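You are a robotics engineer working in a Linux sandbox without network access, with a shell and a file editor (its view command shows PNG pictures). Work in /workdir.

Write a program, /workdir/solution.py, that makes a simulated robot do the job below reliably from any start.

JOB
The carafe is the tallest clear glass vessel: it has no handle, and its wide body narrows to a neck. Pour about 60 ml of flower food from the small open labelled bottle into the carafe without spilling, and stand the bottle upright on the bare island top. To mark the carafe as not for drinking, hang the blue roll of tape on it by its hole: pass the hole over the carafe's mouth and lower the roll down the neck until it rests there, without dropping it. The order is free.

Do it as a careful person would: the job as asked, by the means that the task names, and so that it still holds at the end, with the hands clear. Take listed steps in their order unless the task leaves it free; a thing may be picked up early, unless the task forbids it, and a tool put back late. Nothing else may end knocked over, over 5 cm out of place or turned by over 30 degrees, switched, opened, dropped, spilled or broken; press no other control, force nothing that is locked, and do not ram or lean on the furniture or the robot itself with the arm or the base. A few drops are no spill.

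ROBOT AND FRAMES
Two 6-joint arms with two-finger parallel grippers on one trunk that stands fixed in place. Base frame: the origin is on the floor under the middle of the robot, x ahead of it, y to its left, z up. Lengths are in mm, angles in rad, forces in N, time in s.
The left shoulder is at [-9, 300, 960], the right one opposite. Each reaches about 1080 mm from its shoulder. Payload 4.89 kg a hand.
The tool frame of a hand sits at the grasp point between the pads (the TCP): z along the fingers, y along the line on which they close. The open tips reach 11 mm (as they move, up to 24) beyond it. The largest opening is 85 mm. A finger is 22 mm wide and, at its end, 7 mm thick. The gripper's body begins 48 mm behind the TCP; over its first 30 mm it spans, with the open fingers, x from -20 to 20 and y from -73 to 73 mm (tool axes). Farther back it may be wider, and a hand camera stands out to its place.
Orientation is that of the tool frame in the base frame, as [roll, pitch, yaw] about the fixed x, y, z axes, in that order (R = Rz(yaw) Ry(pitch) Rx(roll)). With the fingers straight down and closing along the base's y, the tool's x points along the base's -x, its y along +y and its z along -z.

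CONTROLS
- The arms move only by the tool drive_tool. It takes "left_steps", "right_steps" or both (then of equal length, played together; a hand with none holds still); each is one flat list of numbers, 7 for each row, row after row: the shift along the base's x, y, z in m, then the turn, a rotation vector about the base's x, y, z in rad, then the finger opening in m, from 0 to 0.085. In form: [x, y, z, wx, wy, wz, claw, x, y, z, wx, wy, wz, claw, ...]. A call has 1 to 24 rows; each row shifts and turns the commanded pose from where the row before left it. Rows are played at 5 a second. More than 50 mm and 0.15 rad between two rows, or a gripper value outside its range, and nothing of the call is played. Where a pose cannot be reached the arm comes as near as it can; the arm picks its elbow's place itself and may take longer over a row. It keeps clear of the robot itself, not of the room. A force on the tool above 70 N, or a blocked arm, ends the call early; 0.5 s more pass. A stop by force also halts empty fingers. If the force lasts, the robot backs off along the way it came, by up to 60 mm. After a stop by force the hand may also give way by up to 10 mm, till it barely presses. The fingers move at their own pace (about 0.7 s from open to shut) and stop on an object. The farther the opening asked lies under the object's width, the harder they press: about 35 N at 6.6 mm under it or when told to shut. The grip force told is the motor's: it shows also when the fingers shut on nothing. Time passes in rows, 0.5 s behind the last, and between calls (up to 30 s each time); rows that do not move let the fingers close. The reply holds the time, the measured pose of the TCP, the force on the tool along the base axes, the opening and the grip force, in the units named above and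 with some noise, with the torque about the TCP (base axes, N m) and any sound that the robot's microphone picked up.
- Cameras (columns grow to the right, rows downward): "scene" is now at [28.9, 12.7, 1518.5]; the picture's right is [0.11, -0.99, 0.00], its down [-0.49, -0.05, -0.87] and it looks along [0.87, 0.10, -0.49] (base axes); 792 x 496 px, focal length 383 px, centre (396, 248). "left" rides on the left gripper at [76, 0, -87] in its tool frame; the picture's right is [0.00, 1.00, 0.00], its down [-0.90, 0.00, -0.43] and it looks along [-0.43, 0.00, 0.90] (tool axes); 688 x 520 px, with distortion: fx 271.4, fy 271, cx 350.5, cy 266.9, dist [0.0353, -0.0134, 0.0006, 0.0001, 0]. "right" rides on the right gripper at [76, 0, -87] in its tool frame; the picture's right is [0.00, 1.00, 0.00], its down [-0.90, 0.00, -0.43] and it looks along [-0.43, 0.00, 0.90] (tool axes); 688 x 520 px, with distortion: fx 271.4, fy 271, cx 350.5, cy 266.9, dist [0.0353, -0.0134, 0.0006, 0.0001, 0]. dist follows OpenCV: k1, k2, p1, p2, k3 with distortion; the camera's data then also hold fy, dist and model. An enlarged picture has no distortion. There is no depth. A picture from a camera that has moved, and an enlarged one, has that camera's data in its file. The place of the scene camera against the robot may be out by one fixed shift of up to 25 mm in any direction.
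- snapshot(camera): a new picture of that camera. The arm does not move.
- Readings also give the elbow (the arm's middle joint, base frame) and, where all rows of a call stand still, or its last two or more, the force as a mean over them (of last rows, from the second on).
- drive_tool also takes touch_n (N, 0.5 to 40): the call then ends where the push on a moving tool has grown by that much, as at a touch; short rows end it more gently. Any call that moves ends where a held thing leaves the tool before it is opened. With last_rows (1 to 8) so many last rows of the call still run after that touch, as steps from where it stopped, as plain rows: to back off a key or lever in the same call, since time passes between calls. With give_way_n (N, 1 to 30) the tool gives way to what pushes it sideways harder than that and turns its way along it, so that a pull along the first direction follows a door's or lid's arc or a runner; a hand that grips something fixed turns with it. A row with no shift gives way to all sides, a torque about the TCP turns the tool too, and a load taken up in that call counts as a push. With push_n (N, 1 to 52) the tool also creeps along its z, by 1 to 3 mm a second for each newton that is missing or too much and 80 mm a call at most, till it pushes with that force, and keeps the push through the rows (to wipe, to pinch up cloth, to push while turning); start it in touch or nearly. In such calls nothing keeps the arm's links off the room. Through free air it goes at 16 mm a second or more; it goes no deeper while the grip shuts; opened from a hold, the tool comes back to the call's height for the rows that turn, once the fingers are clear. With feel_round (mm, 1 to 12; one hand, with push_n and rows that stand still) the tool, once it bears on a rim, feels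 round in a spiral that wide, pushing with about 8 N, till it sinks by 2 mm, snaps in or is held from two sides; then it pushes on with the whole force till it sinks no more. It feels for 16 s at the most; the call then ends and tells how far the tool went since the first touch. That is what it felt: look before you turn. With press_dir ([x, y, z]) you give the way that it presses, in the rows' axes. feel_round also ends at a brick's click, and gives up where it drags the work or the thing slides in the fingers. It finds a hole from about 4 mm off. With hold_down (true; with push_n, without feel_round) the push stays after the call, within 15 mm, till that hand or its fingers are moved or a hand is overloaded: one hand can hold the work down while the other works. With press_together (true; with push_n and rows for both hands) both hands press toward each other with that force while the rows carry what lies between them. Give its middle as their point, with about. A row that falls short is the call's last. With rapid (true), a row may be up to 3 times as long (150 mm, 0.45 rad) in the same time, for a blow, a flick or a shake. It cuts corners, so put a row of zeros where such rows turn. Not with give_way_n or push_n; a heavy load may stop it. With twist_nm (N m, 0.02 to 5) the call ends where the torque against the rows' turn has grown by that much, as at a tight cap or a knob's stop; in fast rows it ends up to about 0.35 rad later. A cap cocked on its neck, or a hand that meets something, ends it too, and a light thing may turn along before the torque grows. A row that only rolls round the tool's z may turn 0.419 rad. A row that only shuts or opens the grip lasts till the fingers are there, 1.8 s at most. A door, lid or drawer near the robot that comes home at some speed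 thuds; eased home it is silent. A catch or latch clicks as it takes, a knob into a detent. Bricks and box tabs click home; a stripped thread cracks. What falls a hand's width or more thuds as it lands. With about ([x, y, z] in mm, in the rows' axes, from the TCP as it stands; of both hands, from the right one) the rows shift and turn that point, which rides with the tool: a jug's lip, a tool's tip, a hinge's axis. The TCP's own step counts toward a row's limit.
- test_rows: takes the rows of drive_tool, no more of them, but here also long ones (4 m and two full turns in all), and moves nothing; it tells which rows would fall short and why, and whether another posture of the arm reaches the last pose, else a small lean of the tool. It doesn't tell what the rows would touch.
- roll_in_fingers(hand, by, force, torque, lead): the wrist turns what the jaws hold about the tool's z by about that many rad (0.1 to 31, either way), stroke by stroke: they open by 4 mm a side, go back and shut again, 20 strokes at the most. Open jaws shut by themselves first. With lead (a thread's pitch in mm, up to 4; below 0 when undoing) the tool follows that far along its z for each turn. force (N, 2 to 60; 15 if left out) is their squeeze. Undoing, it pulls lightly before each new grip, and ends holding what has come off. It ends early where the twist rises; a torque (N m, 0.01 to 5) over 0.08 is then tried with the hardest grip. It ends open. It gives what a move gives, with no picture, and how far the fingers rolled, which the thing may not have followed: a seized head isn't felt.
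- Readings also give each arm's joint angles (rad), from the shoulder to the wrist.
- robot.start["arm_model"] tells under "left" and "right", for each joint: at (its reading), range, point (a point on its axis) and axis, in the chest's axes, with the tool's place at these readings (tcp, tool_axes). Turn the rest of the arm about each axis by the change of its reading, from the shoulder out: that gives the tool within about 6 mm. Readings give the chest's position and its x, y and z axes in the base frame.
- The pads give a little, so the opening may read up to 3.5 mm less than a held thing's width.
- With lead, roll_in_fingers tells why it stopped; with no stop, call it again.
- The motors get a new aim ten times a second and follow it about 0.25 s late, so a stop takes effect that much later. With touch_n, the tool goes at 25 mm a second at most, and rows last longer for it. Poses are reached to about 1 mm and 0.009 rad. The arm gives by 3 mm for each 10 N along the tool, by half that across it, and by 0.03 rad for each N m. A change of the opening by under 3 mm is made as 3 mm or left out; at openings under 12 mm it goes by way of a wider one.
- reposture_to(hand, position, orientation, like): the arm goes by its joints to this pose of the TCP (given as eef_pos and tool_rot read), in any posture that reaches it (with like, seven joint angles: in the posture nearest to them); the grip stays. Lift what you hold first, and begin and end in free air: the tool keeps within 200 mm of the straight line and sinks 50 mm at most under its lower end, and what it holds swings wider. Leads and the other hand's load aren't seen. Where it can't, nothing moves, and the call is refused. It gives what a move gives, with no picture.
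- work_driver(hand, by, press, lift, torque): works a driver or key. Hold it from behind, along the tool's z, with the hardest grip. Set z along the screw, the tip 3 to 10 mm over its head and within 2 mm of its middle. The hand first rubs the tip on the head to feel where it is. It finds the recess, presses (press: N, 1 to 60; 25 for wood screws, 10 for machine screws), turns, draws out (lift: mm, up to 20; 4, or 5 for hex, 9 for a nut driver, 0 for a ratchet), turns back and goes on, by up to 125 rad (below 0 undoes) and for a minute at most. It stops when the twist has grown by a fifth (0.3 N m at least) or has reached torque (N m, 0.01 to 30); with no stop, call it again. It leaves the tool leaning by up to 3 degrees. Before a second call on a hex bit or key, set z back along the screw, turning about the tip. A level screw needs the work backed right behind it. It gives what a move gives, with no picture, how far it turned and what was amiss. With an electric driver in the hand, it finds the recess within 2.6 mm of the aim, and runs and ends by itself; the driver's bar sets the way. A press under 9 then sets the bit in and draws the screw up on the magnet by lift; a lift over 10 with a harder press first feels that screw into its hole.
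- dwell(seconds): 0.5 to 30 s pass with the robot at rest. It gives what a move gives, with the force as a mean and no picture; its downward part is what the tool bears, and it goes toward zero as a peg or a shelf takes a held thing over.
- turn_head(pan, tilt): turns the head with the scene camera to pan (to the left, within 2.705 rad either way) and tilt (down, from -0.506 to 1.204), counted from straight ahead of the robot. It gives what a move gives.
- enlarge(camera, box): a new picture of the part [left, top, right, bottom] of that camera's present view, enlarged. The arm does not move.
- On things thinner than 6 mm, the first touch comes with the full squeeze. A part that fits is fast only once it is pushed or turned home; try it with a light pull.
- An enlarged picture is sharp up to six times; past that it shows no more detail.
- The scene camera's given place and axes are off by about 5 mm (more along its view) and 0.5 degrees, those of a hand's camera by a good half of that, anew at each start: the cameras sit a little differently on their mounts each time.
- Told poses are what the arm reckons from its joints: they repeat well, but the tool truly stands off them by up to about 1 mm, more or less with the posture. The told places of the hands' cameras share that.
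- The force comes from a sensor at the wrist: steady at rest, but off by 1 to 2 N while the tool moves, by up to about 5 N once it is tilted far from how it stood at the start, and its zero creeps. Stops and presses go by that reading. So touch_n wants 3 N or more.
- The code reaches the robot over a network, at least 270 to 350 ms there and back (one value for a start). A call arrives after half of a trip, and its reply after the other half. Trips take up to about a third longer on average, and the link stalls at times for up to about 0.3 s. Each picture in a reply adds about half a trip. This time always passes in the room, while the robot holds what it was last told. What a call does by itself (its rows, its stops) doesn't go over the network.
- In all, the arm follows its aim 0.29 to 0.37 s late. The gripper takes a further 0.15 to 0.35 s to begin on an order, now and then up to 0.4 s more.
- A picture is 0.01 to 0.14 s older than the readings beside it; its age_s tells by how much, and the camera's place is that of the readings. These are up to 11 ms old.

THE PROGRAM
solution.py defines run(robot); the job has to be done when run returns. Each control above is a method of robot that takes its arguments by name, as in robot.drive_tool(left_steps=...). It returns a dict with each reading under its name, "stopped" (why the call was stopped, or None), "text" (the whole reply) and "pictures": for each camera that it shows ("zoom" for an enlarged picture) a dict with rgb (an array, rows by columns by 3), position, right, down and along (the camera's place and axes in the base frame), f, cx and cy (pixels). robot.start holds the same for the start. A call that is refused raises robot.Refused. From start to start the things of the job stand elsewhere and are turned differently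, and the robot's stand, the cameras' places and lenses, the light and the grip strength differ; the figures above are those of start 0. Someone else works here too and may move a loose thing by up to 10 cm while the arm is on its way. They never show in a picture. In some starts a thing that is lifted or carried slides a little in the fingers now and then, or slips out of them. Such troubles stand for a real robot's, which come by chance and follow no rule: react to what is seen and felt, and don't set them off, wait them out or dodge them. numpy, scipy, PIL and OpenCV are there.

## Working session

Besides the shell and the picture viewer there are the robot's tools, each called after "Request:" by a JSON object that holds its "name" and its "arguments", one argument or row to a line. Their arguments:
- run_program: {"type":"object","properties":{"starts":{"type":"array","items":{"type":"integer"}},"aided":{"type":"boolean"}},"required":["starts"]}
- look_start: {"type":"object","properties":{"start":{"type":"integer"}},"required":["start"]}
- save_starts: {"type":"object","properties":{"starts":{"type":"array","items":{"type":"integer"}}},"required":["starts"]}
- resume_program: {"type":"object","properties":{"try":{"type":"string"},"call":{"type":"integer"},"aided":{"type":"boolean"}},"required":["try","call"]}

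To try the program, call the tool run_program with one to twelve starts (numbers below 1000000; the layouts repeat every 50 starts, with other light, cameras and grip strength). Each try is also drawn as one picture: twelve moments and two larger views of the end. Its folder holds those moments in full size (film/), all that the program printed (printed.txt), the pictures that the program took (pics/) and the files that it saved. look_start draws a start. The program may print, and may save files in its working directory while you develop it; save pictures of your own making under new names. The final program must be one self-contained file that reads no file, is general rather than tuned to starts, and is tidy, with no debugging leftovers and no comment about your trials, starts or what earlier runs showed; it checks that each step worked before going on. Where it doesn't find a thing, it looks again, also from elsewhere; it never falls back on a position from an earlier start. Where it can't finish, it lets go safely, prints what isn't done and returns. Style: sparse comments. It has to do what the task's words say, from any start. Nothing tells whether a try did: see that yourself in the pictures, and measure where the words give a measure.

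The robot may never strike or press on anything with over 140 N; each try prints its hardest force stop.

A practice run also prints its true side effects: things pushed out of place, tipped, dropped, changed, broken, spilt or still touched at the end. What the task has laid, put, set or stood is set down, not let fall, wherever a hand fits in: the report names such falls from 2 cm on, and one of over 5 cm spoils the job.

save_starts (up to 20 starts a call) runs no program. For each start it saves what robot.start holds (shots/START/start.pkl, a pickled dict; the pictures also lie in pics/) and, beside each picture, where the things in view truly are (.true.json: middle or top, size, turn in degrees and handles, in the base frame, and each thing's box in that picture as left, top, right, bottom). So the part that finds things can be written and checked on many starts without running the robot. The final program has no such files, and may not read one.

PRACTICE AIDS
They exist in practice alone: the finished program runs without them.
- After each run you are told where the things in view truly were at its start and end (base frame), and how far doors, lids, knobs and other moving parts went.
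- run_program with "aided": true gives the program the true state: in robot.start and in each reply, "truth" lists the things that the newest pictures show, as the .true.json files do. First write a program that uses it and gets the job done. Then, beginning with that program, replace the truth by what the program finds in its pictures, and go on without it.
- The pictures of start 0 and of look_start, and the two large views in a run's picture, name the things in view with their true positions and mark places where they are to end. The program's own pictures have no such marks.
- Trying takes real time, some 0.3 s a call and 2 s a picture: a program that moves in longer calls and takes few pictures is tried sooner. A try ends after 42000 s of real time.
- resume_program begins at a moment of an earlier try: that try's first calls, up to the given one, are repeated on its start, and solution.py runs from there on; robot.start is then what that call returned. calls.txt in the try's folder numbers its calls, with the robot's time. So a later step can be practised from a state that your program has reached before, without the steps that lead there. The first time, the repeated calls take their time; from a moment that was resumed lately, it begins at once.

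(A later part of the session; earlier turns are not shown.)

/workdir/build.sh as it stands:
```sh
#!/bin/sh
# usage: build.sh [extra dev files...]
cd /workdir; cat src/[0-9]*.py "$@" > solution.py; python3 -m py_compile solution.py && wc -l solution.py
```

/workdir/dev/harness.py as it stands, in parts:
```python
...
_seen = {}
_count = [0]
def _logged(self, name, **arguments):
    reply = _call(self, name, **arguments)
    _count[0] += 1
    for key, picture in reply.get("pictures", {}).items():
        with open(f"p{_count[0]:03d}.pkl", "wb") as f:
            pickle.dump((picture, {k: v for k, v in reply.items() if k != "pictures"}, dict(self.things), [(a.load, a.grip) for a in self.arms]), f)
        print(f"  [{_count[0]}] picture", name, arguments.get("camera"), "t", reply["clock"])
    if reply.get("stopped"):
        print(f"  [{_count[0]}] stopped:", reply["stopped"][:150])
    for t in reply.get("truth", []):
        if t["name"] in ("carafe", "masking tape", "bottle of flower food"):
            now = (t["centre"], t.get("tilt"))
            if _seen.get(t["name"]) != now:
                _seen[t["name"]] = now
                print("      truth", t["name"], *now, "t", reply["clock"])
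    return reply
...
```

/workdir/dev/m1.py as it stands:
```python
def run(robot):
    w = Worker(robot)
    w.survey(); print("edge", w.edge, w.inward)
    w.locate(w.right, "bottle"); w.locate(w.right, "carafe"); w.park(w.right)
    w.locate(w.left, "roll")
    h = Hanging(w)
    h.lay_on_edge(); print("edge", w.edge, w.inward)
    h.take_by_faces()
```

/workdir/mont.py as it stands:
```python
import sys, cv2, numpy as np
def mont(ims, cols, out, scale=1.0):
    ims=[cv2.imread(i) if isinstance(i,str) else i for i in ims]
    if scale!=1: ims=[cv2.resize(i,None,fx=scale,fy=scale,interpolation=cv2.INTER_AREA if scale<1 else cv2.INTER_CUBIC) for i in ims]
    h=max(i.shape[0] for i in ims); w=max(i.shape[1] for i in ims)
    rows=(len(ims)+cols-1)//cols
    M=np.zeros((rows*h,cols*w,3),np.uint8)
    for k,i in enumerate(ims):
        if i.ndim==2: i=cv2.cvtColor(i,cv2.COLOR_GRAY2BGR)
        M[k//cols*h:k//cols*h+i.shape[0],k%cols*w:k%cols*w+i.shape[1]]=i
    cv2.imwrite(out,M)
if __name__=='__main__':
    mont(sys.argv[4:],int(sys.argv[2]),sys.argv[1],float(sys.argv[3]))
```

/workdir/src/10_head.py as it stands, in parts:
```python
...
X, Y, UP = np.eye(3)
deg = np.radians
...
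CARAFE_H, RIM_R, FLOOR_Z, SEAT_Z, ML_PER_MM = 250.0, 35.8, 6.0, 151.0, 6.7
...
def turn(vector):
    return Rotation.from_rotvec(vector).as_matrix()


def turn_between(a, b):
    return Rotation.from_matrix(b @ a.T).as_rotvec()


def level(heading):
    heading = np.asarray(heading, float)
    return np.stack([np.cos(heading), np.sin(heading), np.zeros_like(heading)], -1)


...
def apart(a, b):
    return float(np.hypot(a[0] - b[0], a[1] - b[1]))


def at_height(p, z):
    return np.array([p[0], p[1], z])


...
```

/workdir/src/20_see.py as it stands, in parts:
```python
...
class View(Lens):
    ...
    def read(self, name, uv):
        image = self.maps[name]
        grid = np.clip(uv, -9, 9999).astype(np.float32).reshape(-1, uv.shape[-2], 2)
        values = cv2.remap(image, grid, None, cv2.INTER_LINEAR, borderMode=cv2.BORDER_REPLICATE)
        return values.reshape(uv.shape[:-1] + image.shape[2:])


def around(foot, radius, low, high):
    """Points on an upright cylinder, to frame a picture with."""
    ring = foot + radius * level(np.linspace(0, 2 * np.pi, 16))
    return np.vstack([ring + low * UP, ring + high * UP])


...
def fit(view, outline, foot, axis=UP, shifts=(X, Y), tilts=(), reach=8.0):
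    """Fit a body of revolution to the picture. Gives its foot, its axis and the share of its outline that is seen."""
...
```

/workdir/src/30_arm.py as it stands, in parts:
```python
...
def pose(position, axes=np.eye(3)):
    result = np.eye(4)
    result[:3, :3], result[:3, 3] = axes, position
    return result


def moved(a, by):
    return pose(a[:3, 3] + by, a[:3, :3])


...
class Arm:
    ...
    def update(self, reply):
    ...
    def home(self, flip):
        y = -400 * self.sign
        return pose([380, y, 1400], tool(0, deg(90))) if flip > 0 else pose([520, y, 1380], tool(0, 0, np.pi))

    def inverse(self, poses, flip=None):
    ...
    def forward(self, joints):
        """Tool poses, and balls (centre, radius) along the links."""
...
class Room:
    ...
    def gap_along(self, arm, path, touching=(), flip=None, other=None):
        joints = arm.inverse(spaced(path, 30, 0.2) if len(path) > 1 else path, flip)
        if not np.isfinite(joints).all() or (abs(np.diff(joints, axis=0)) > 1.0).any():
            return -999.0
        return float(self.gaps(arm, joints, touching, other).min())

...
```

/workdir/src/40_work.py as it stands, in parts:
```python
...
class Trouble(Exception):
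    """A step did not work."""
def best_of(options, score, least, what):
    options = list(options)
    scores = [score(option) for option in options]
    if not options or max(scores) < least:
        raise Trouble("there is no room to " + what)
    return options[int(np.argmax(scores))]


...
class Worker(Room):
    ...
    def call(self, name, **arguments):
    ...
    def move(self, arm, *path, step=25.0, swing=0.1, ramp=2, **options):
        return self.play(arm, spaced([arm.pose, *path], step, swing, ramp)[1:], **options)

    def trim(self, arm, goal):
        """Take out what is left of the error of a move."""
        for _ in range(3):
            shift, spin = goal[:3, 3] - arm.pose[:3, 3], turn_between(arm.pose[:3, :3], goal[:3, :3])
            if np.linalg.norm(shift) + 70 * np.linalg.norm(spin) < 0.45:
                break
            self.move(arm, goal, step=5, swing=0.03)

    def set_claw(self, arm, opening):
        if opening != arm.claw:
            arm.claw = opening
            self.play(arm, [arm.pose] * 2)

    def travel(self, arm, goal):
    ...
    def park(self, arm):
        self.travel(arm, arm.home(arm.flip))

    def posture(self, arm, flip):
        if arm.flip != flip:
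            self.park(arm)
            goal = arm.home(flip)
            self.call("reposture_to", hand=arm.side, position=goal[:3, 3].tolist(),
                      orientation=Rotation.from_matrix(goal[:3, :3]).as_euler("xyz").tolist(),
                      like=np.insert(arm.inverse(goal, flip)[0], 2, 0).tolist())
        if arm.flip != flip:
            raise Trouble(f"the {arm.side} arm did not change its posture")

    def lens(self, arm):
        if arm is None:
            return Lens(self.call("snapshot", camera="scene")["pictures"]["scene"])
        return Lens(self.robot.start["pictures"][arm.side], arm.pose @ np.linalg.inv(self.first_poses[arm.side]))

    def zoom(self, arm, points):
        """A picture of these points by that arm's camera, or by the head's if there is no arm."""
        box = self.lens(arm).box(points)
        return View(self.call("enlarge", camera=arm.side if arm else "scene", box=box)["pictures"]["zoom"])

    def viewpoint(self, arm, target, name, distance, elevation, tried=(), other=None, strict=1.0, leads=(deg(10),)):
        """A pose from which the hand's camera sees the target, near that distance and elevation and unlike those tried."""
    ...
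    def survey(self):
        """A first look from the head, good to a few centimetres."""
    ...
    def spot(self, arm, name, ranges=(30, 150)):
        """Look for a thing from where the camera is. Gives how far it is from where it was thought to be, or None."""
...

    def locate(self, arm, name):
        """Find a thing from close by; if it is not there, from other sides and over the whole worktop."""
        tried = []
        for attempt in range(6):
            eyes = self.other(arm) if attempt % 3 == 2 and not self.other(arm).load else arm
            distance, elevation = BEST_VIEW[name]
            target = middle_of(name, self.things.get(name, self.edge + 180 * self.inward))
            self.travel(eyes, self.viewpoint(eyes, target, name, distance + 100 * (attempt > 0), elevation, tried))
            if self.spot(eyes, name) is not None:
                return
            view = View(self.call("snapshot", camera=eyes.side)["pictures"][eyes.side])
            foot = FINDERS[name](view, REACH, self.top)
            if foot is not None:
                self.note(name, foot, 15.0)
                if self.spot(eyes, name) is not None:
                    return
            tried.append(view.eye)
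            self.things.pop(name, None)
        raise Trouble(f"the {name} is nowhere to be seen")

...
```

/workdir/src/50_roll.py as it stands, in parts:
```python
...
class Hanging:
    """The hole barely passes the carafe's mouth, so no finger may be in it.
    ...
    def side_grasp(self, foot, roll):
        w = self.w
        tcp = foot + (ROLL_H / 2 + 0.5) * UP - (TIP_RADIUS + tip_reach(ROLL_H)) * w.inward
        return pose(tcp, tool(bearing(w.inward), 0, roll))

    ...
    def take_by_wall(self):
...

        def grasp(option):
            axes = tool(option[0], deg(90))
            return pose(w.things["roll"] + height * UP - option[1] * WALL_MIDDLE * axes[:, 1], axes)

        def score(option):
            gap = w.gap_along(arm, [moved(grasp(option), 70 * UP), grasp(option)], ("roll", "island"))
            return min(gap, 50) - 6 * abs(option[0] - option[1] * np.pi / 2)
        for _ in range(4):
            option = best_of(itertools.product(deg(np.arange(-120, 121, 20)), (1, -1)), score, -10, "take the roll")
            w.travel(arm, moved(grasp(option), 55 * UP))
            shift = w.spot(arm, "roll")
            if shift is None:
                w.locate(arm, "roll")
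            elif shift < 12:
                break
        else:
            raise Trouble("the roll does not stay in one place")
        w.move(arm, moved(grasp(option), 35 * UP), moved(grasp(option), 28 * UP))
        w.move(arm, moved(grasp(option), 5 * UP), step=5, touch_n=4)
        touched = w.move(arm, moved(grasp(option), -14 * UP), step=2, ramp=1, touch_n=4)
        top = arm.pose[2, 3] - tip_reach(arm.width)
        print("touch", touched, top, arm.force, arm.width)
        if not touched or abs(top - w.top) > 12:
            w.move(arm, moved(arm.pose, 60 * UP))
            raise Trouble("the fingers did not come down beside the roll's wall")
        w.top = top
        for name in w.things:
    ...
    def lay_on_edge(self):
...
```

Request:
{"name": "run_program", "arguments": {
  "starts": [0],
  "aided": true
}}

```text
start 0: the program crashed; ended at 7 s after 4 calls; force stops 0; side effects: none; picture: runs/011_start0/film.png
truly, at the start (base frame, mm): bottle of flower food middle [775.0, -363.0, 974.0], turned 138.0 degrees; carafe middle [713.0, -127.0, 1025.0], turned -1.0 degrees; island top top [1060.0, 150.0, 900.0], turned -90.0 degrees; masking tape middle [763.0, 125.0, 912.0], turned 167.0 degrees
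truly, at the end (base frame, mm): bottle of flower food middle [775.0, -363.0, 974.0], turned 138.0 degrees; carafe middle [713.0, -127.0, 1025.0], turned -1.0 degrees; island top top [1060.0, 150.0, 900.0], turned -90.0 degrees; masking tape middle [763.0, 125.0, 912.0], turned 167.0 degrees
      truth bottle of flower food [775.0, -363.0, 974.0] 0 t 2.7
      truth carafe [713.0, -127.0, 1025.0] 0 t 2.7
      truth masking tape [763.0, 125.0, 912.0] 0 t 2.7
Traceback (most recent call last):
  File "solution.py", line 918, in run
    w.survey(); print("edge", w.edge, w.inward)
    ~~~~~~~~^^
  File "solution.py", line 723, in survey
    view = self.zoom(None, corners)
  File "solution.py", line 691, in zoom
    box = self.lens(arm).box(points)
          ~~~~~~~~~^^^^^
  File "solution.py", line 686, in lens
    return Lens(self.call("snapshot", camera="scene")["pictures"]["scene"])
                ~~~~~~~~~^^^^^^^^^^^^^^^^^^^^^^^^^^^^
  File "solution.py", line 900, in _logged
    print(f"  [{_count[0]}] picture", name, arguments.get("camera"), "t", reply["clock"])
                                                                          ~~~~~^^^^^^^^^
KeyError: 'clock'
```

```bash
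cd /workdir; python3 - <<'EOF'
s=open('dev/harness.py').read()
s=s.replace('    _count[0] += 1\n','    _count[0] += 1\n    _state.update({k: v for k, v in reply.items() if k != "pictures"})\n')
s=s.replace('_count = [0]','_count = [0]\n_state = {"clock": 0}')
s=s.replace('reply["clock"]','_state["clock"]').replace('(picture, {k: v for k, v in reply.items() if k != "pictures"},','(picture, dict(_state),')
open('dev/harness.py','w').write(s)
EOF
./build.sh dev/harness.py dev/m1.py
```

```text
925 solution.py
```

Request:
{"name": "run_program", "arguments": {
  "starts": [0],
  "aided": true
}}

```text
start 0: the program crashed; ended at 44 s after 22 calls; force stops 0; side effects: none; picture: runs/012_start0/film.png
truly, at the start (base frame, mm): bottle of flower food middle [775.0, -363.0, 974.0], turned 138.0 degrees; carafe middle [713.0, -127.0, 1025.0], turned -1.0 degrees; island top top [1060.0, 150.0, 900.0], turned -90.0 degrees; masking tape middle [763.0, 125.0, 912.0], turned 167.0 degrees
truly, at the end (base frame, mm): bottle of flower food middle [775.0, -363.0, 974.0], turned 138.0 degrees; carafe middle [713.0, -127.0, 1025.0], turned -1.0 degrees; island top top [1060.0, 150.0, 900.0], turned -90.0 degrees; masking tape middle [758.0, 220.0, 912.0], turned 166.0 degrees; rose leaf middle [890.0, 136.0, 901.0], turned 76.0 degrees; petal bowl middle [980.0, 180.0, 934.0], turned -90.0 degrees; bud vase middle [1020.0, 20.0, 975.0], turned -90.0 degrees; rose leaf middle [921.0, -141.0, 901.0], turned -27.0 degrees; gift card middle [930.0, 380.0, 900.0], turned -86.0 degrees; serving spoon middle [1110.0, 220.0, 911.0], turned -86.0 degrees; top left island unit drawer middle [842.0, 400.0, 779.0], slid to 0.0 (shut 0.0, open 475.0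); rubber stamp middle [1070.0, 380.0, 939.0], turned -80.0 degrees; second left island unit drawer middle [842.0, 400.0, 635.0], slid to 0.0 (shut 0.0, open 475.0); rose petal middle [918.0, -284.0, 903.0], turned 19.0 degrees; glass vase middle [1220.0, 40.0, 1010.0], turned -90.0 degrees
truly, parts that move: top left island unit drawer slides from 0 (shut) to 475 (open) mm: 0 at the start, 0 to 0 on the way, 0 at the end; kitchen scale tare button slides from 0 (shut) to 2 (open) mm: -0 at the start, -0 to -0 on the way, -0 at the end; second left island unit drawer slides from 0 (shut) to 475 (open) mm: 0 at the start, 0 to 0 on the way, 0 at the end
      truth bottle of flower food [775.0, -363.0, 974.0] 0 t 2.7
      truth carafe [713.0, -127.0, 1025.0] 0 t 2.7
      truth masking tape [763.0, 125.0, 912.0] 0 t 2.7
  [4] picture snapshot scene t 6.3
  [5] picture enlarge scene t 6.3
   note carafe [ 721.31 -119.    900.  ] 35.0
   note bottle [ 781.45 -355.65  900.  ] 35.0
   note roll [774.58 133.99 900.  ] 35.0
edge [ 604.   -355.65  900.  ] [ 1.   -0.01  0.  ]
  [7] picture enlarge right t 12.2
   note bottle [ 773.03 -362.45  900.  ] 4.0
  [9] picture enlarge right t 15.4
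   note carafe [ 710.35 -126.67  900.  ] 4.0
  [12] picture enlarge left t 23.1
   note roll [762.62 126.58 900.  ] 4.0
  [14] picture enlarge left t 26.4
  [17] picture enlarge left t 32.8
   note roll [764.38 124.63 900.  ] 4.0
      truth masking tape [758.0, 220.0, 912.0] 0 t 35.0
  [20] stopped: stopped in row 8 (left hand): the force on the tool changed by as much as was asked; the commanded pose now lies on the row's line, as far along as th
touch True 899.9629721604862 [0.6 0.4 1.2] 46.4
wall 0.0 [ 0.1  0.  -0.4]
Traceback (most recent call last):
  File "solution.py", line 924, in run
    h.lay_on_edge(); print("edge", w.edge, w.inward)
    ~~~~~~~~~~~~~^^
  File "solution.py", line 852, in lay_on_edge
    side = self.take_by_wall()
  File "solution.py", line 844, in take_by_wall
    raise Trouble("the fingers missed the roll's wall")
<run_path>.Trouble: the fingers missed the roll's wall
```

```bash
cd /workdir; cat > dev/pm.py <<'EOF'
import sys,glob,pickle,cv2
sys.path.insert(0,'/workdir')
from mont import mont
d=glob.glob(f'/workdir/runs/{sys.argv[1]}*')[0]
ids=sys.argv[4:] or [f[-7:-4] for f in sorted(glob.glob(d+'/p[0-9]*.pkl'))]
ims=[]
for i in ids:
    im=pickle.load(open(f'{d}/p{int(i):03d}.pkl','rb'))[0]['rgb'][...,::-1].copy()
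    cv2.putText(im,str(i),(8,34),0,1.2,(0,255,255),3); ims.append(im)
mont(ims,int(sys.argv[2]),'/workdir/v/m.png',float(sys.argv[3]))
EOF
python3 dev/pm.py 012 4 0.5; cat runs/012_start0/calls.txt
```

```text
1 2.7 s drive_tool
2 4.9 s drive_tool
3 6.3 s turn_head
4 6.7 s snapshot
5 7.2 s enlarge
6 12.2 s drive_tool
7 12.5 s enlarge
8 15.4 s drive_tool
9 15.8 s enlarge
10 19.0 s drive_tool
11 23.1 s drive_tool
12 23.5 s enlarge
13 26.4 s drive_tool
14 26.7 s enlarge
15 29.0 s drive_tool
16 32.8 s drive_tool
17 33.2 s enlarge
18 35.0 s drive_tool
19 37.2 s drive_tool
20 39.7 s drive_tool
21 41.3 s drive_tool
22 43.6 s drive_tool
```

View /workdir/v/m.png

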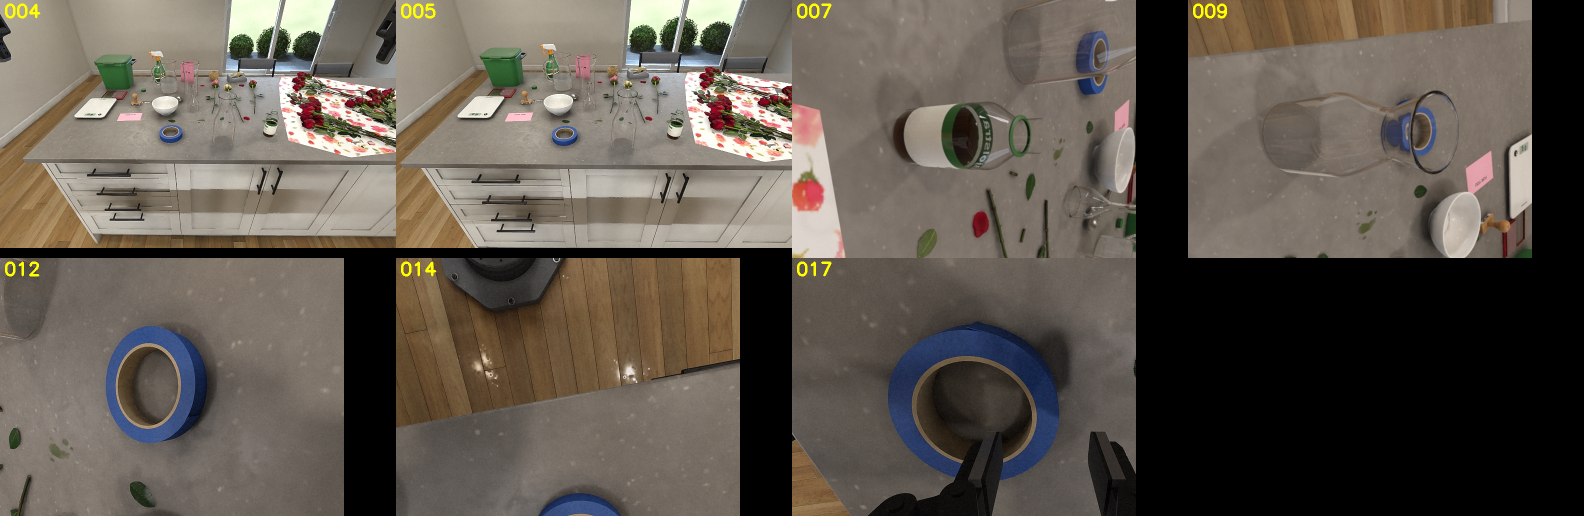

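```bash
cd /workdir; python3 - <<'EOF'
s=open('src/50_roll.py').read()
a=s.index('        for _ in range(4):\n            option'); b=s.index('        w.move(arm, moved(grasp(option), 5 * UP)')
s=s[:a]+'''        for _ in range(4):
            option = best_of(itertools.product(deg(np.arange(-120, 121, 20)), (1, -1)), score, -10, "take the roll")
            w.travel(arm, moved(grasp(option), 60 * UP))
            if w.still_there(arm, "roll", 12):
                w.move(arm, moved(grasp(option), 28 * UP), step=10, touch_n=6)
                if w.still_there(arm, "roll", 8):
                    break
            w.move(arm, moved(arm.pose, 50 * UP))
            w.locate(arm, "roll")
        else:
            raise Trouble("the roll does not stay in one place")
'''+s[b:]
open('src/50_roll.py','w').write(s)
s=open('src/40_work.py').read()
s=s.replace('''    def locate(self, arm, name):''','''    def still_there(self, arm, name, within):
        shift = self.spot(arm, name, (12,))
        if shift is None:
            self.doubt[name] = 60.0
        return shift is not None and shift < within

    def locate(self, arm, name):''')
open('src/40_work.py','w').write(s)
EOF
./build.sh dev/harness.py dev/m1.py
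```

```text
931 solution.py
```

Request:
{"name": "run_program", "arguments": {
  "starts": [0],
  "aided": true
}}

```text
start 0: the program crashed; ended at 74 s after 41 calls; force stops 0; side effects: none; picture: runs/013_start0/film.png
truly, at the start (base frame, mm): bottle of flower food middle [775.0, -363.0, 974.0], turned 138.0 degrees; carafe middle [713.0, -127.0, 1025.0], turned -1.0 degrees; island top top [1060.0, 150.0, 900.0], turned -90.0 degrees; masking tape middle [763.0, 125.0, 912.0], turned 167.0 degrees
truly, at the end (base frame, mm): bottle of flower food middle [775.0, -363.0, 974.0], turned 138.0 degrees; carafe middle [713.0, -127.0, 1025.0], turned -1.0 degrees; island top top [1060.0, 150.0, 900.0], turned -90.0 degrees; masking tape middle [624.0, 140.0, 912.0], turned 178.0 degrees
truly, parts that move: top left island unit drawer slides from 0 (shut) to 475 (open) mm: 0 at the start, 0 to 0 on the way, 0 at the end; kitchen scale tare button slides from 0 (shut) to 2 (open) mm: -0 at the start, -0 to -0 on the way, -0 at the end; second left island unit drawer slides from 0 (shut) to 475 (open) mm: 0 at the start, 0 to 0 on the way, 0 at the end
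1 -0.2]
      truth masking tape [702.0, 130.0, 943.0] 0 t 57.6
  [32] picture enlarge left t 57.6
      truth masking tape [624.0, 140.0, 942.0] 0 t 60.3
  [34] picture enlarge left t 60.3
      truth masking tape [624.0, 140.0, 916.0] 0 t 62.9
  [36] stopped: stopped in row 6 (left hand): the force on the tool changed by as much as was asked; the commanded pose now lies on the row's line, as far along as th
      truth masking tape [624.0, 140.0, 913.0] 0 t 64.8
laid True [-0.1  0.1 -0.3] [ 0.2 -0.4  1. ]
      truth masking tape [624.0, 140.0, 912.0] 0 t 66.6
   note roll [622.86 140.24 900.06] 2.0
  [39] picture enlarge left t 68.4
edge [601.   139.03 900.  ] [ 1. -0.  0.]
solution.py:931: UserWarning: Gimbal lock detected. Setting third angle to zero since it is not possible to uniquely determine all angles.
  h.take_by_faces()
Traceback (most recent call last):
  File "solution.py", line 623, in call
    reply = getattr(self.robot, name)(**arguments)
Refused: it found no way there; nothing moved

The above exception was the direct cause of the following exception:

Traceback (most recent call last):
  File "solution.py", line 931, in run
    h.take_by_faces()
    ~~~~~~~~~~~~~~~^^
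  File "solution.py", line 878, in take_by_faces
    w.posture(arm, -1)
    ~~~~~~~~~^^^^^^^^^
  File "solution.py", line 678, in posture
    self.call("reposture_to", hand=arm.side, position=goal[:3, 3].tolist(),
    ~~~~~~~~~^^^^^^^^^^^^^^^^^^^^^^^^^^^^^^^^^^^^^^^^^^^^^^^^^^^^^^^^^^^^^^
  File "solution.py", line 902, in _logged
    reply = _call(self, name, **arguments)
  File "solution.py", line 625, in call
    raise Trouble(f"{name} was refused: {refusal}") from refusal
<run_path>.Trouble: reposture_to was refused: it found no way there; nothing moved
```

```bash
cd /workdir; head -60 runs/013_start0/printed.txt; cat > dev/m2.py <<'EOF'
def run(robot):
    w = Worker(robot); arm = w.left
    w.park(w.right)
    q = arm.inverse(arm.home(-1), -1)[0]
    def gate(b):
        g = q.copy(); g[4] = b; return g
    w.travel(arm, arm.forward(gate(0.45))[0][0]); print(arm.joints, gate(0.45))
    for a, b in ((0.45, -0.45), (-0.45, 0.45)):
        try:
            w.move(arm, *arm.forward(np.linspace(gate(a), gate(b), 20))[0], step=42, swing=0.13)
        except Trouble as t: print(t)
        print("rows", arm.joints, _state["clock"])
    for b in (-0.45, 0.45):
        goal = arm.forward(gate(b))[0][0]
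        try:
            w.call("reposture_to", hand=arm.side, position=goal[:3, 3].tolist(), orientation=Rotation.from_matrix(goal[:3, :3]).as_euler("xyz").tolist(), like=np.insert(gate(b), 2, 0).tolist())
        except Trouble as t: print(t)
        print("repost", arm.joints, _state["clock"])
EOF
./build.sh dev/harness.py dev/m2.py
```

```text
      truth bottle of flower food [775.0, -363.0, 974.0] 0 t 2.7
      truth carafe [713.0, -127.0, 1025.0] 0 t 2.7
      truth masking tape [763.0, 125.0, 912.0] 0 t 2.7
  [4] picture snapshot scene t 6.3
  [5] picture enlarge scene t 6.3
   note carafe [ 721.29 -119.02  900.  ] 35.0
   note bottle [ 781.47 -355.67  900.  ] 35.0
   note roll [774.57 134.03 900.  ] 35.0
edge [ 604.   -355.67  900.  ] [ 1.   -0.01  0.  ]
  [7] picture enlarge right t 12.5
   note bottle [ 773.04 -362.54  900.  ] 4.0
  [9] picture enlarge right t 15.8
   note carafe [ 710.25 -126.55  900.  ] 4.0
  [12] picture enlarge left t 23.6
   note roll [762.68 126.65 900.  ] 4.0
  [14] picture enlarge left t 26.7
  [17] picture enlarge left t 33.2
   note roll [764.31 124.52 900.  ] 4.0
      truth masking tape [699.0, 131.0, 912.0] 0 t 36.1
  [19] picture enlarge left t 36.1
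  [22] picture enlarge left t 40.6
   note roll [700.9  130.54 900.  ] 4.0
  [24] picture enlarge left t 43.5
   note roll [700.52 130.48 900.  ] 4.0
  [26] picture enlarge left t 46.4
   note roll [700.19 130.25 900.  ] 4.0
  [28] stopped: stopped in row 9 (left hand): the force on the tool changed by as much as was asked; the commanded pose now lies on the row's line, as far along as th
touch True 900.0629721604862 [0.2 0.2 0.8] 46.4
      truth masking tape [702.0, 130.0, 913.0] 0 t 55.6
wall 19.3 [-0.9 -0.1 -0.2]
      truth masking tape [702.0, 130.0, 943.0] 0 t 57.6
  [32] picture enlarge left t 57.6
      truth masking tape [624.0, 140.0, 942.0] 0 t 60.3
  [34] picture enlarge left t 60.3
      truth masking tape [624.0, 140.0, 916.0] 0 t 62.9
  [36] stopped: stopped in row 6 (left hand): the force on the tool changed by as much as was asked; the commanded pose now lies on the row's line, as far along as th
      truth masking tape [624.0, 140.0, 913.0] 0 t 64.8
laid True [-0.1  0.1 -0.3] [ 0.2 -0.4  1. ]
      truth masking tape [624.0, 140.0, 912.0] 0 t 66.6
   note roll [622.86 140.24 900.06] 2.0
  [39] picture enlarge left t 68.4
edge [601.   139.03 900.  ] [ 1. -0.  0.]
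solution.py:931: UserWarning: Gimbal lock detected. Setting third angle to zero since it is not possible to uniquely determine all angles.
  h.take_by_faces()
Traceback (most recent call last):
  File "solution.py", line 623, in call
    reply = getattr(self.robot, name)(**arguments)
Refused: it found no way there; nothing moved

The above exception was the direct cause of the following exception:

Traceback (most recent call last):
941 solution.py
```

Request:
{"name": "run_program", "arguments": {
  "starts": [0],
  "aided": true
}}

```text
start 0: the program ran to its end; ended at 17 s after 6 calls; force stops 0; side effects: none; picture: runs/014_start0/film.png
truly, at the start (base frame, mm): bottle of flower food middle [775.0, -363.0, 974.0], turned 138.0 degrees; carafe middle [713.0, -127.0, 1025.0], turned -1.0 degrees; island top top [1060.0, 150.0, 900.0], turned -90.0 degrees; masking tape middle [763.0, 125.0, 912.0], turned 167.0 degrees
truly, at the end (base frame, mm): bottle of flower food middle [775.0, -363.0, 974.0], turned 138.0 degrees; carafe middle [713.0, -127.0, 1025.0], turned -1.0 degrees; island top top [1060.0, 150.0, 900.0], turned -90.0 degrees; masking tape middle [763.0, 125.0, 912.0], turned 167.0 degrees
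      truth bottle of flower food [775.0, -363.0, 974.0] 0 t 2.1
      truth carafe [713.0, -127.0, 1025.0] 0 t 2.1
      truth masking tape [763.0, 125.0, 912.0] 0 t 2.1
[-0.56 -0.47  1.67 -0.37  0.45  0.  ] [-0.57 -0.47  1.67 -0.37  0.45 -0.  ]
rows [-0.57 -0.47  1.67 -0.37 -0.45 -0.  ] 9.5
rows [-0.57 -0.47  1.67 -0.37  0.44 -0.  ] 12.1
<frozen runpy>:88: UserWarning: Gimbal lock detected. Setting third angle to zero since it is not possible to uniquely determine all angles.
repost [-0.57 -0.47  1.67 -0.37 -0.44 -0.01] 14.3
repost [-0.57 -0.47  1.67 -0.37  0.45 -0.  ] 16.5
```

```bash
cd /workdir; python3 - <<'EOF'
s=open('src/40_work.py').read()
a=s.index('    def posture('); b=s.index('    def lens(')
s=s[:a]+'''    def posture(self, arm, flip):
        """Take the wrist through its singularity, high up and clear of everything."""
        if arm.flip != flip:
            joints = arm.inverse(arm.home(-1), -1)[0]
            before, after = (np.r_[joints[:4], 0.45 * sign, 0.6] for sign in (-flip, flip))
            self.travel(arm, arm.forward(before)[0][0])
            goal = arm.forward(after)[0][0]
            self.call("reposture_to", hand=arm.side, position=goal[:3, 3].tolist(), like=np.insert(after, 2, 0).tolist(),
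                      orientation=Rotation.from_matrix(goal[:3, :3]).as_euler("xyz").tolist())
        if arm.flip != flip:
            raise Trouble(f"the {arm.side} arm did not change its posture")

'''+s[b:]
open('src/40_work.py','w').write(s)
EOF
cat > dev/m1.py <<'EOF'
def seen_roll(w, arm, tag):
    held = arm.pose @ arm.grip if arm.load else pose(w.things["roll"])
    view = w.zoom(arm, around(held[:3, 3], 70, -10, 35))
    foot, axis, seen = fit(view, roll_outline, held[:3, 3], held[:3, 2], (X, Y, UP), (X, Y))
    R = arm.pose[:3, :3]
    print(tag, "foot", foot, "axis deg", np.degrees(axis[:2]), "seen", round(seen, 2), "in tool", (foot - arm.pose[:3, 3]) @ R, np.degrees(axis @ R))
    return foot, axis
def run(robot):
    w = Worker(robot)
    w.survey(); print("edge", w.edge, w.inward)
    w.locate(w.right, "bottle"); w.locate(w.right, "carafe"); w.park(w.right)
    w.locate(w.left, "roll")
    h = Hanging(w)
    h.lay_on_edge(); print("edge", w.edge, w.inward)
    arm, foot = w.left, w.things["roll"]
    w.posture(arm, -1)
    w.set_claw(arm, 50)
    grasp = h.side_grasp(foot, deg(90))
    w.travel(arm, moved(grasp, -50 * w.inward))
    seen_roll(w, arm, "pre")
    w.move(arm, grasp, step=8)
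    print(arm.pose - grasp)
    w.trim(arm, grasp)
    print(arm.pose - grasp)
    seen_roll(w, arm, "at")
    w.set_claw(arm, 0)
    print("faces", arm.width, arm.force)
    seen_roll(w, arm, "shut")
    arm.load, arm.grip = "roll", np.linalg.inv(grasp) @ pose(foot)
    w.move(arm, moved(arm.pose, 25 * UP), step=6)
    seen_roll(w, arm, "lifted")
    w.call("dwell", seconds=10)
    seen_roll(w, arm, "later")
    c = w.things["carafe"]
    def over(option, z):
        return pose(c + z * UP, turn([0, 0, option])) @ np.linalg.inv(arm.grip)
    for o in deg(np.arange(-75, 46, 15)):
        print(np.degrees(o), w.gap_along(arm, [over(o, 280), over(o, SEAT_Z)], ("carafe",)))
    o = deg(-30)
    w.travel(arm, moved(over(o, 280), -130 * level(o)))
    seen_roll(w, arm, "staged")
    rim = c + CARAFE_H * UP
    w.travel(w.right, w.viewpoint(w.right, rim, "carafe", 230, deg(90), other=arm.inverse(over(o, 280))[0], strict=3, leads=deg([10, 38])))
    view = w.zoom(w.right, around(c, 65, 250, 280))
    print("eye", view.eye, "elev", np.degrees(np.arctan2(view.eye[2] - rim[2], apart(view.eye, rim))))
    f = fit(view, rim_outline, c, shifts=(X, Y, UP), reach=10); print("rim", f)
    c = at_height(f[0], w.top)
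    w.move(arm, over(o, 265)); w.trim(arm, over(o, 265))
    for z in (265, 254):
        w.move(arm, over(o, z), step=4); w.trim(arm, over(o, z))
        view = w.zoom(w.right, around(c, 65, 250, 280))
        print("roll from above", fit(view, roll_outline, c + z * UP, shifts=(X, Y, UP)), c + z * UP)
        seen_roll(w, arm, "hover")
EOF
./build.sh dev/harness.py dev/m1.py
```

```text
978 solution.py
```

Request:
{"name": "run_program", "arguments": {
  "starts": [0],
  "aided": true
}}

```text
start 0: the program ran to its end; ended at 128 s after 69 calls; force stops 0; side effects: masking tape is still touched; picture: runs/015_start0/film.png
truly, at the start (base frame, mm): bottle of flower food middle [775.0, -363.0, 974.0], turned 138.0 degrees; carafe middle [713.0, -127.0, 1025.0], turned -1.0 degrees; island top top [1060.0, 150.0, 900.0], turned -90.0 degrees; masking tape middle [763.0, 125.0, 912.0], turned 167.0 degrees
truly, at the end (base frame, mm): bottle of flower food middle [775.0, -363.0, 974.0], turned 138.0 degrees; carafe middle [713.0, -127.0, 1025.0], turned -1.0 degrees; island top top [1060.0, 150.0, 900.0], turned -90.0 degrees; masking tape middle [713.0, -127.0, 1167.0], turned 147.0 degrees; stem offcut middle [880.0, -187.0, 903.0], turned 59.0 degrees; rose leaf middle [921.0, -141.0, 901.0], turned -27.0 degrees; rose petal middle [918.0, -284.0, 903.0], turned 19.0 degrees; rose leaf middle [890.0, 136.0, 901.0], turned 76.0 degrees; stem offcut middle [994.0, -183.0, 903.0], turned -38.0 degrees; bud vase middle [1020.0, 20.0, 975.0], turned -90.0 degrees
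truly, parts that move: top left island unit drawer slides from 0 (shut) to 475 (open) mm: 0 at the start, 0 to 0 on the way, 0 at the end; kitchen scale tare button slides from 0 (shut) to 2 (open) mm: -0 at the start, -0 to -0 on the way, -0 at the end; second left island unit drawer slides from 0 (shut) to 475 (open) mm: 0 at the start, 0 to 0 on the way, 0 at the end
8] seen 1.0 in tool [  0.   -10.94  69.14] [-0.21 57.29 -0.23]
      truth masking tape [623.0, 140.0, 913.0] 0 t 84.3
faces 25.2 [ 8.7  0.1 -0.6]
  [45] picture enlarge left t 84.3
shut foot [622.94 140.08 902.26] axis deg [0.27 0.1 ] seen 0.97 in tool [ -0.12 -10.69  69.36] [-0.07 57.3   0.14]
      truth masking tape [623.0, 140.0, 937.0] 1 t 87.0
  [47] picture enlarge left t 87.0
      truth masking tape [623.0, 140.0, 937.0] 0 t 87.0
lifted foot [623.04 140.35 926.47] axis deg [0.51 0.07] seen 0.96 in tool [  0.25 -10.77  68.9 ] [-0.15 57.3   0.22]
  [49] picture enlarge left t 98.5
later foot [623.07 140.22 926.41] axis deg [0.48 0.13] seen 0.95 in tool [  0.13 -10.83  68.93] [-0.1  57.3   0.18]
-75.0 59.56734220690467
-59.99999999999999 88.03921558264804
-45.0 92.03781540037113
-29.999999999999996 96.92250325176289
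-14.999999999999998 101.48777987552637
0.0 95.13690938271523
14.999999999999998 54.01526095137605
29.999999999999996 -999.0
45.0 -999.0
      truth masking tape [599.0, -63.0, 1193.0] 1 t 102.8
  [51] picture enlarge left t 102.8
staged foot [ 599.09  -62.48 1181.93] axis deg [ 0.01 -0.56] seen 0.97 in tool [  0.28 -10.86  69.12] [-0.2  57.29  0.27]
  [53] picture enlarge right t 107.2
eye [ 709.6 -125.8 1380.8] elev 89.75165299007034
rim (array([ 711.95, -126.27,  898.1 ]), array([0., 0., 1.]), 1.0)
      truth masking tape [713.0, -128.0, 1178.0] 0 t 110.1
      truth masking tape [713.0, -127.0, 1179.0] 0 t 111.5
      truth masking tape [714.0, -127.0, 1177.0] 0 t 112.9
      truth masking tape [712.0, -128.0, 1179.0] 0 t 114.3
      truth masking tape [713.0, -127.0, 1177.0] 0 t 115.8
      truth masking tape [713.0, -128.0, 1178.0] 0 t 117.2
      truth masking tape [713.0, -127.0, 1179.0] 0 t 118.6
      truth masking tape [713.0, -128.0, 1178.0] 1 t 120.0
  [62] picture enlarge right t 120.0
roll from above (array([ 711.79, -126.69, 1167.08]), array([0., 0., 1.]), 0.8194444179534912) [ 711.95 -126.27 1165.06]
  [63] picture enlarge left t 120.0
hover foot [ 713.03 -127.1  1166.55] axis deg [ 0.02 -0.59] seen 0.96 in tool [  0.1  -11.17  69.19] [-0.1  57.3   0.24]
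      truth masking tape [713.0, -127.0, 1167.0] 0 t 123.0
  [68] picture enlarge right t 127.2
roll from above (array([ 711.71, -126.55, 1156.61]), array([0., 0., 1.]), 0.8055555820465088) [ 711.95 -126.27 1154.06]
  [69] picture enlarge left t 127.2
hover foot [ 713.08 -126.89 1156.16] axis deg [-0.05 -0.33] seen 0.96 in tool [  0.21 -11.2   68.99] [-0.08 57.29  0.34]
```

```bash
cd /workdir; sed -n 36,62p runs/015_start0/printed.txt; python3 dev/pm.py 015 3 0.75 42 45 47 53 62 63 68 69; python3 - <<'EOF'
import pickle
for i in (62,63,68,69):
    s=pickle.load(open(f'/workdir/runs/015_start0/p{i:03d}.pkl','rb'))[1]; print(s['left_eef_pos'],s['left_tool_rot'],s['left_joint angles'])
EOF
```

```text
  [32] picture enlarge left t 57.6
edge [600.   139.03 900.  ] [ 1. -0.  0.]
  [38] picture enlarge left t 74.3
pre foot [622.86 140.42 901.81] axis deg [-0.01 -0.01] seen 1.0 in tool [  1.12 -12.27 118.2 ] [-0.29 57.29  0.32]
[[-0.    0.   -0.    0.36]
 [-0.   -0.    0.    0.66]
 [ 0.   -0.   -0.    0.34]
 [ 0.    0.    0.    0.  ]]
[[ 0.01  0.   -0.   -0.64]
 [-0.    0.   -0.01  1.06]
 [-0.   -0.   -0.    0.04]
 [ 0.    0.    0.    0.  ]]
  [43] picture enlarge left t 81.7
at foot [622.7  140.15 901.94] axis deg [-0.04  0.08] seen 1.0 in tool [  0.   -10.94  69.14] [-0.21 57.29 -0.23]
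      truth masking tape [623.0, 140.0, 913.0] 0 t 84.3
faces 25.2 [ 8.7  0.1 -0.6]
  [45] picture enlarge left t 84.3
shut foot [622.94 140.08 902.26] axis deg [0.27 0.1 ] seen 0.97 in tool [ -0.12 -10.69  69.36] [-0.07 57.3   0.14]
      truth masking tape [623.0, 140.0, 937.0] 1 t 87.0
  [47] picture enlarge left t 87.0
      truth masking tape [623.0, 140.0, 937.0] 0 t 87.0
lifted foot [623.04 140.35 926.47] axis deg [0.51 0.07] seen 0.96 in tool [  0.25 -10.77  68.9 ] [-0.15 57.3   0.22]
  [49] picture enlarge left t 98.5
later foot [623.07 140.22 926.41] axis deg [0.48 0.13] seen 0.95 in tool [  0.13 -10.83  68.93] [-0.1  57.3   0.18]
-75.0 59.56734220690467
-59.99999999999999 88.03921558264804
-45.0 92.03781540037113
[652.9, -92.9, 1177.8] [1.572, -0.007, 1.051] [0.552, 0.356, 0.0, 1.421, 0.204, -1.602, 1.564]
[652.9, -92.9, 1177.8] [1.572, -0.007, 1.051] [0.552, 0.356, 0.0, 1.421, 0.204, -1.602, 1.564]
[653.1, -92.7, 1167.1] [1.567, -0.004, 1.049] [0.55, 0.361, 0.0, 1.445, 0.237, -1.599, 1.567]
[653.1, -92.7, 1167.1] [1.567, -0.004, 1.049] [0.55, 0.361, 0.0, 1.445, 0.237, -1.599, 1.567]Traceback (most recent call last):
  File "/workdir/dev/pm.py", line 8, in <module>
    im=pickle.load(open(f'{d}/p{int(i):03d}.pkl','rb'))[0]['rgb'][...,::-1].copy()
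                   ~~~~^^^^^^^^^^^^^^^^^^^^^^^^^^^^^^^
FileNotFoundError: [Errno 2] No such file or directory: '/workdir/runs/015_start0/p042.pkl'
```

View /workdir/v/m.png

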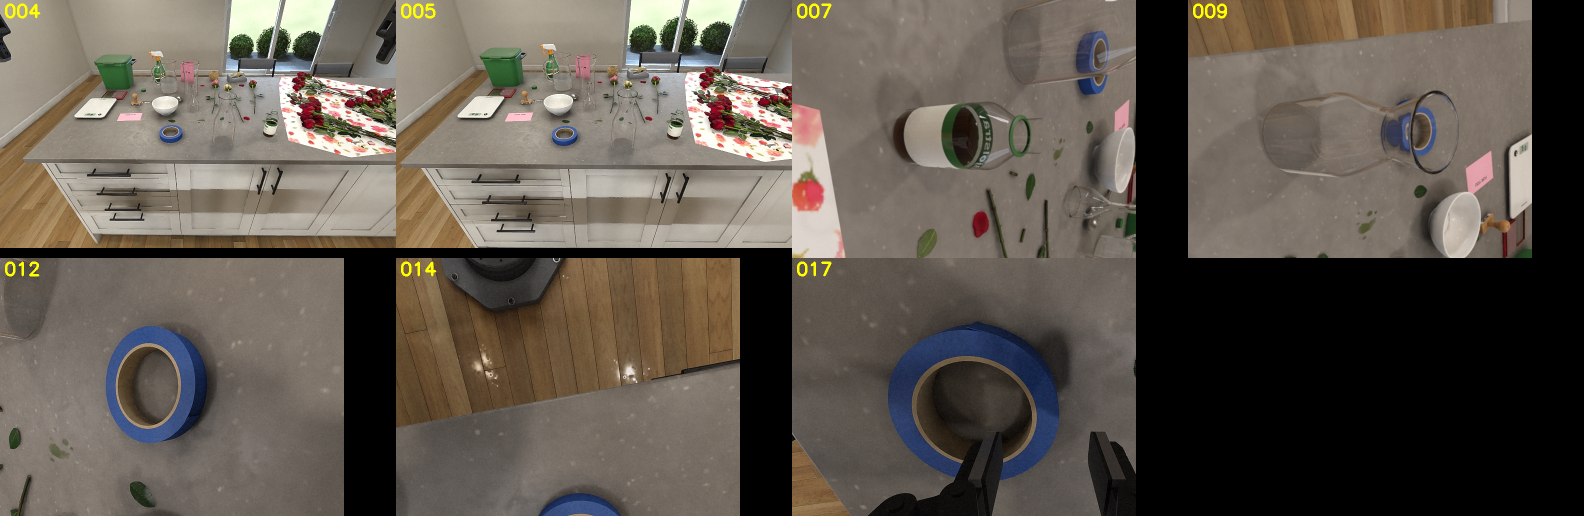

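```bash
cd /workdir; python3 dev/pm.py 015 3 0.75 43 47 53 62 68 69
```

```text
(no output)
```

View /workdir/v/m.png

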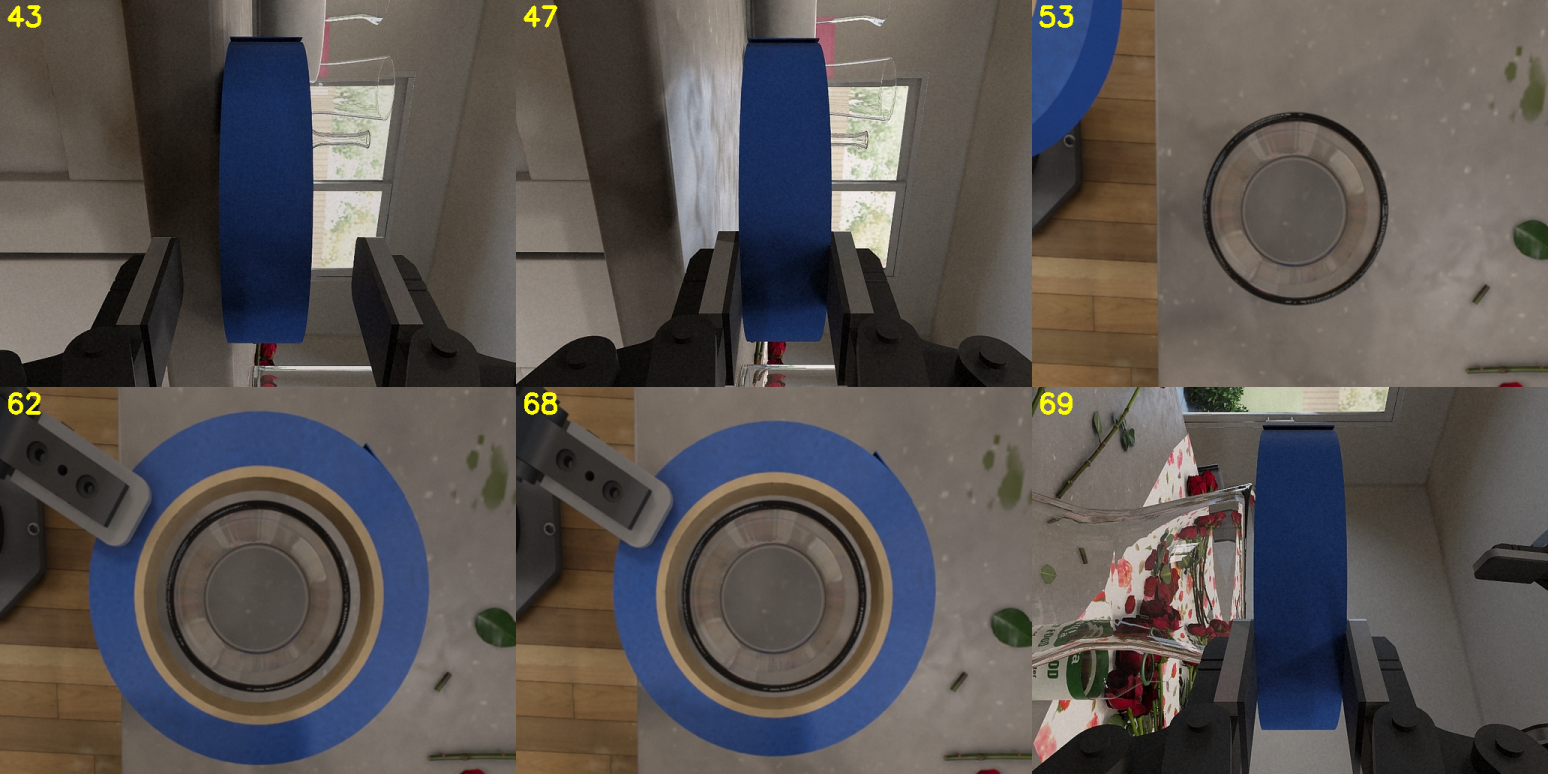

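```bash
cd /workdir; cat > dev/m3.py <<'EOF'
def run(robot):
    def drive(rows, tag):
        r = robot.drive_tool(left_steps=[float(x) for row in rows for x in (*np.array(row[:3]) / 1000, *(row[3:] or (0, 0, 0)), 0)])
        R = Rotation.from_euler("xyz", r["left_tool_rot"]).as_matrix()
        p = np.array(r["left_eef_pos"])
        print(f"{tag:12s}", p - p0, turn_between(R0, R) * 1000, "centre", p + R[:, 2] * 68 - p0 - R0[:, 2] * 68, np.array(r["left_joint angles"]) * 1000 - q0)
    r = robot.dwell(seconds=0.5)
    p0 = np.array(r["left_eef_pos"]); R0 = Rotation.from_euler("xyz", r["left_tool_rot"]).as_matrix(); q0 = np.array(r["left_joint angles"]) * 1000
    for k in range(3): drive([(0, 0, 0)] * 2, "zero")
    for k in range(5): drive([(0.4, 0, 0)], "x+0.4")
    for k in range(5): drive([(-0.4, 0, 0)], "x-0.4")
    for k in range(4): drive([(0, 0.5, 0)], "y+0.5")
    for k in range(4): drive([(0, -0.5, 0)], "y-0.5")
    for k in range(3):
        drive([(0, 0, 3)] * 4, "up 12"); drive([(0, 0, -3)] * 4, "down 12")
    for k in range(3): drive([(0, 0, -1)] * 3, "down 3")
    drive([(0, 0, 0)] * 10, "zero10")
EOF
./build.sh dev/harness.py dev/m3.py
```

```text
942 solution.py
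```

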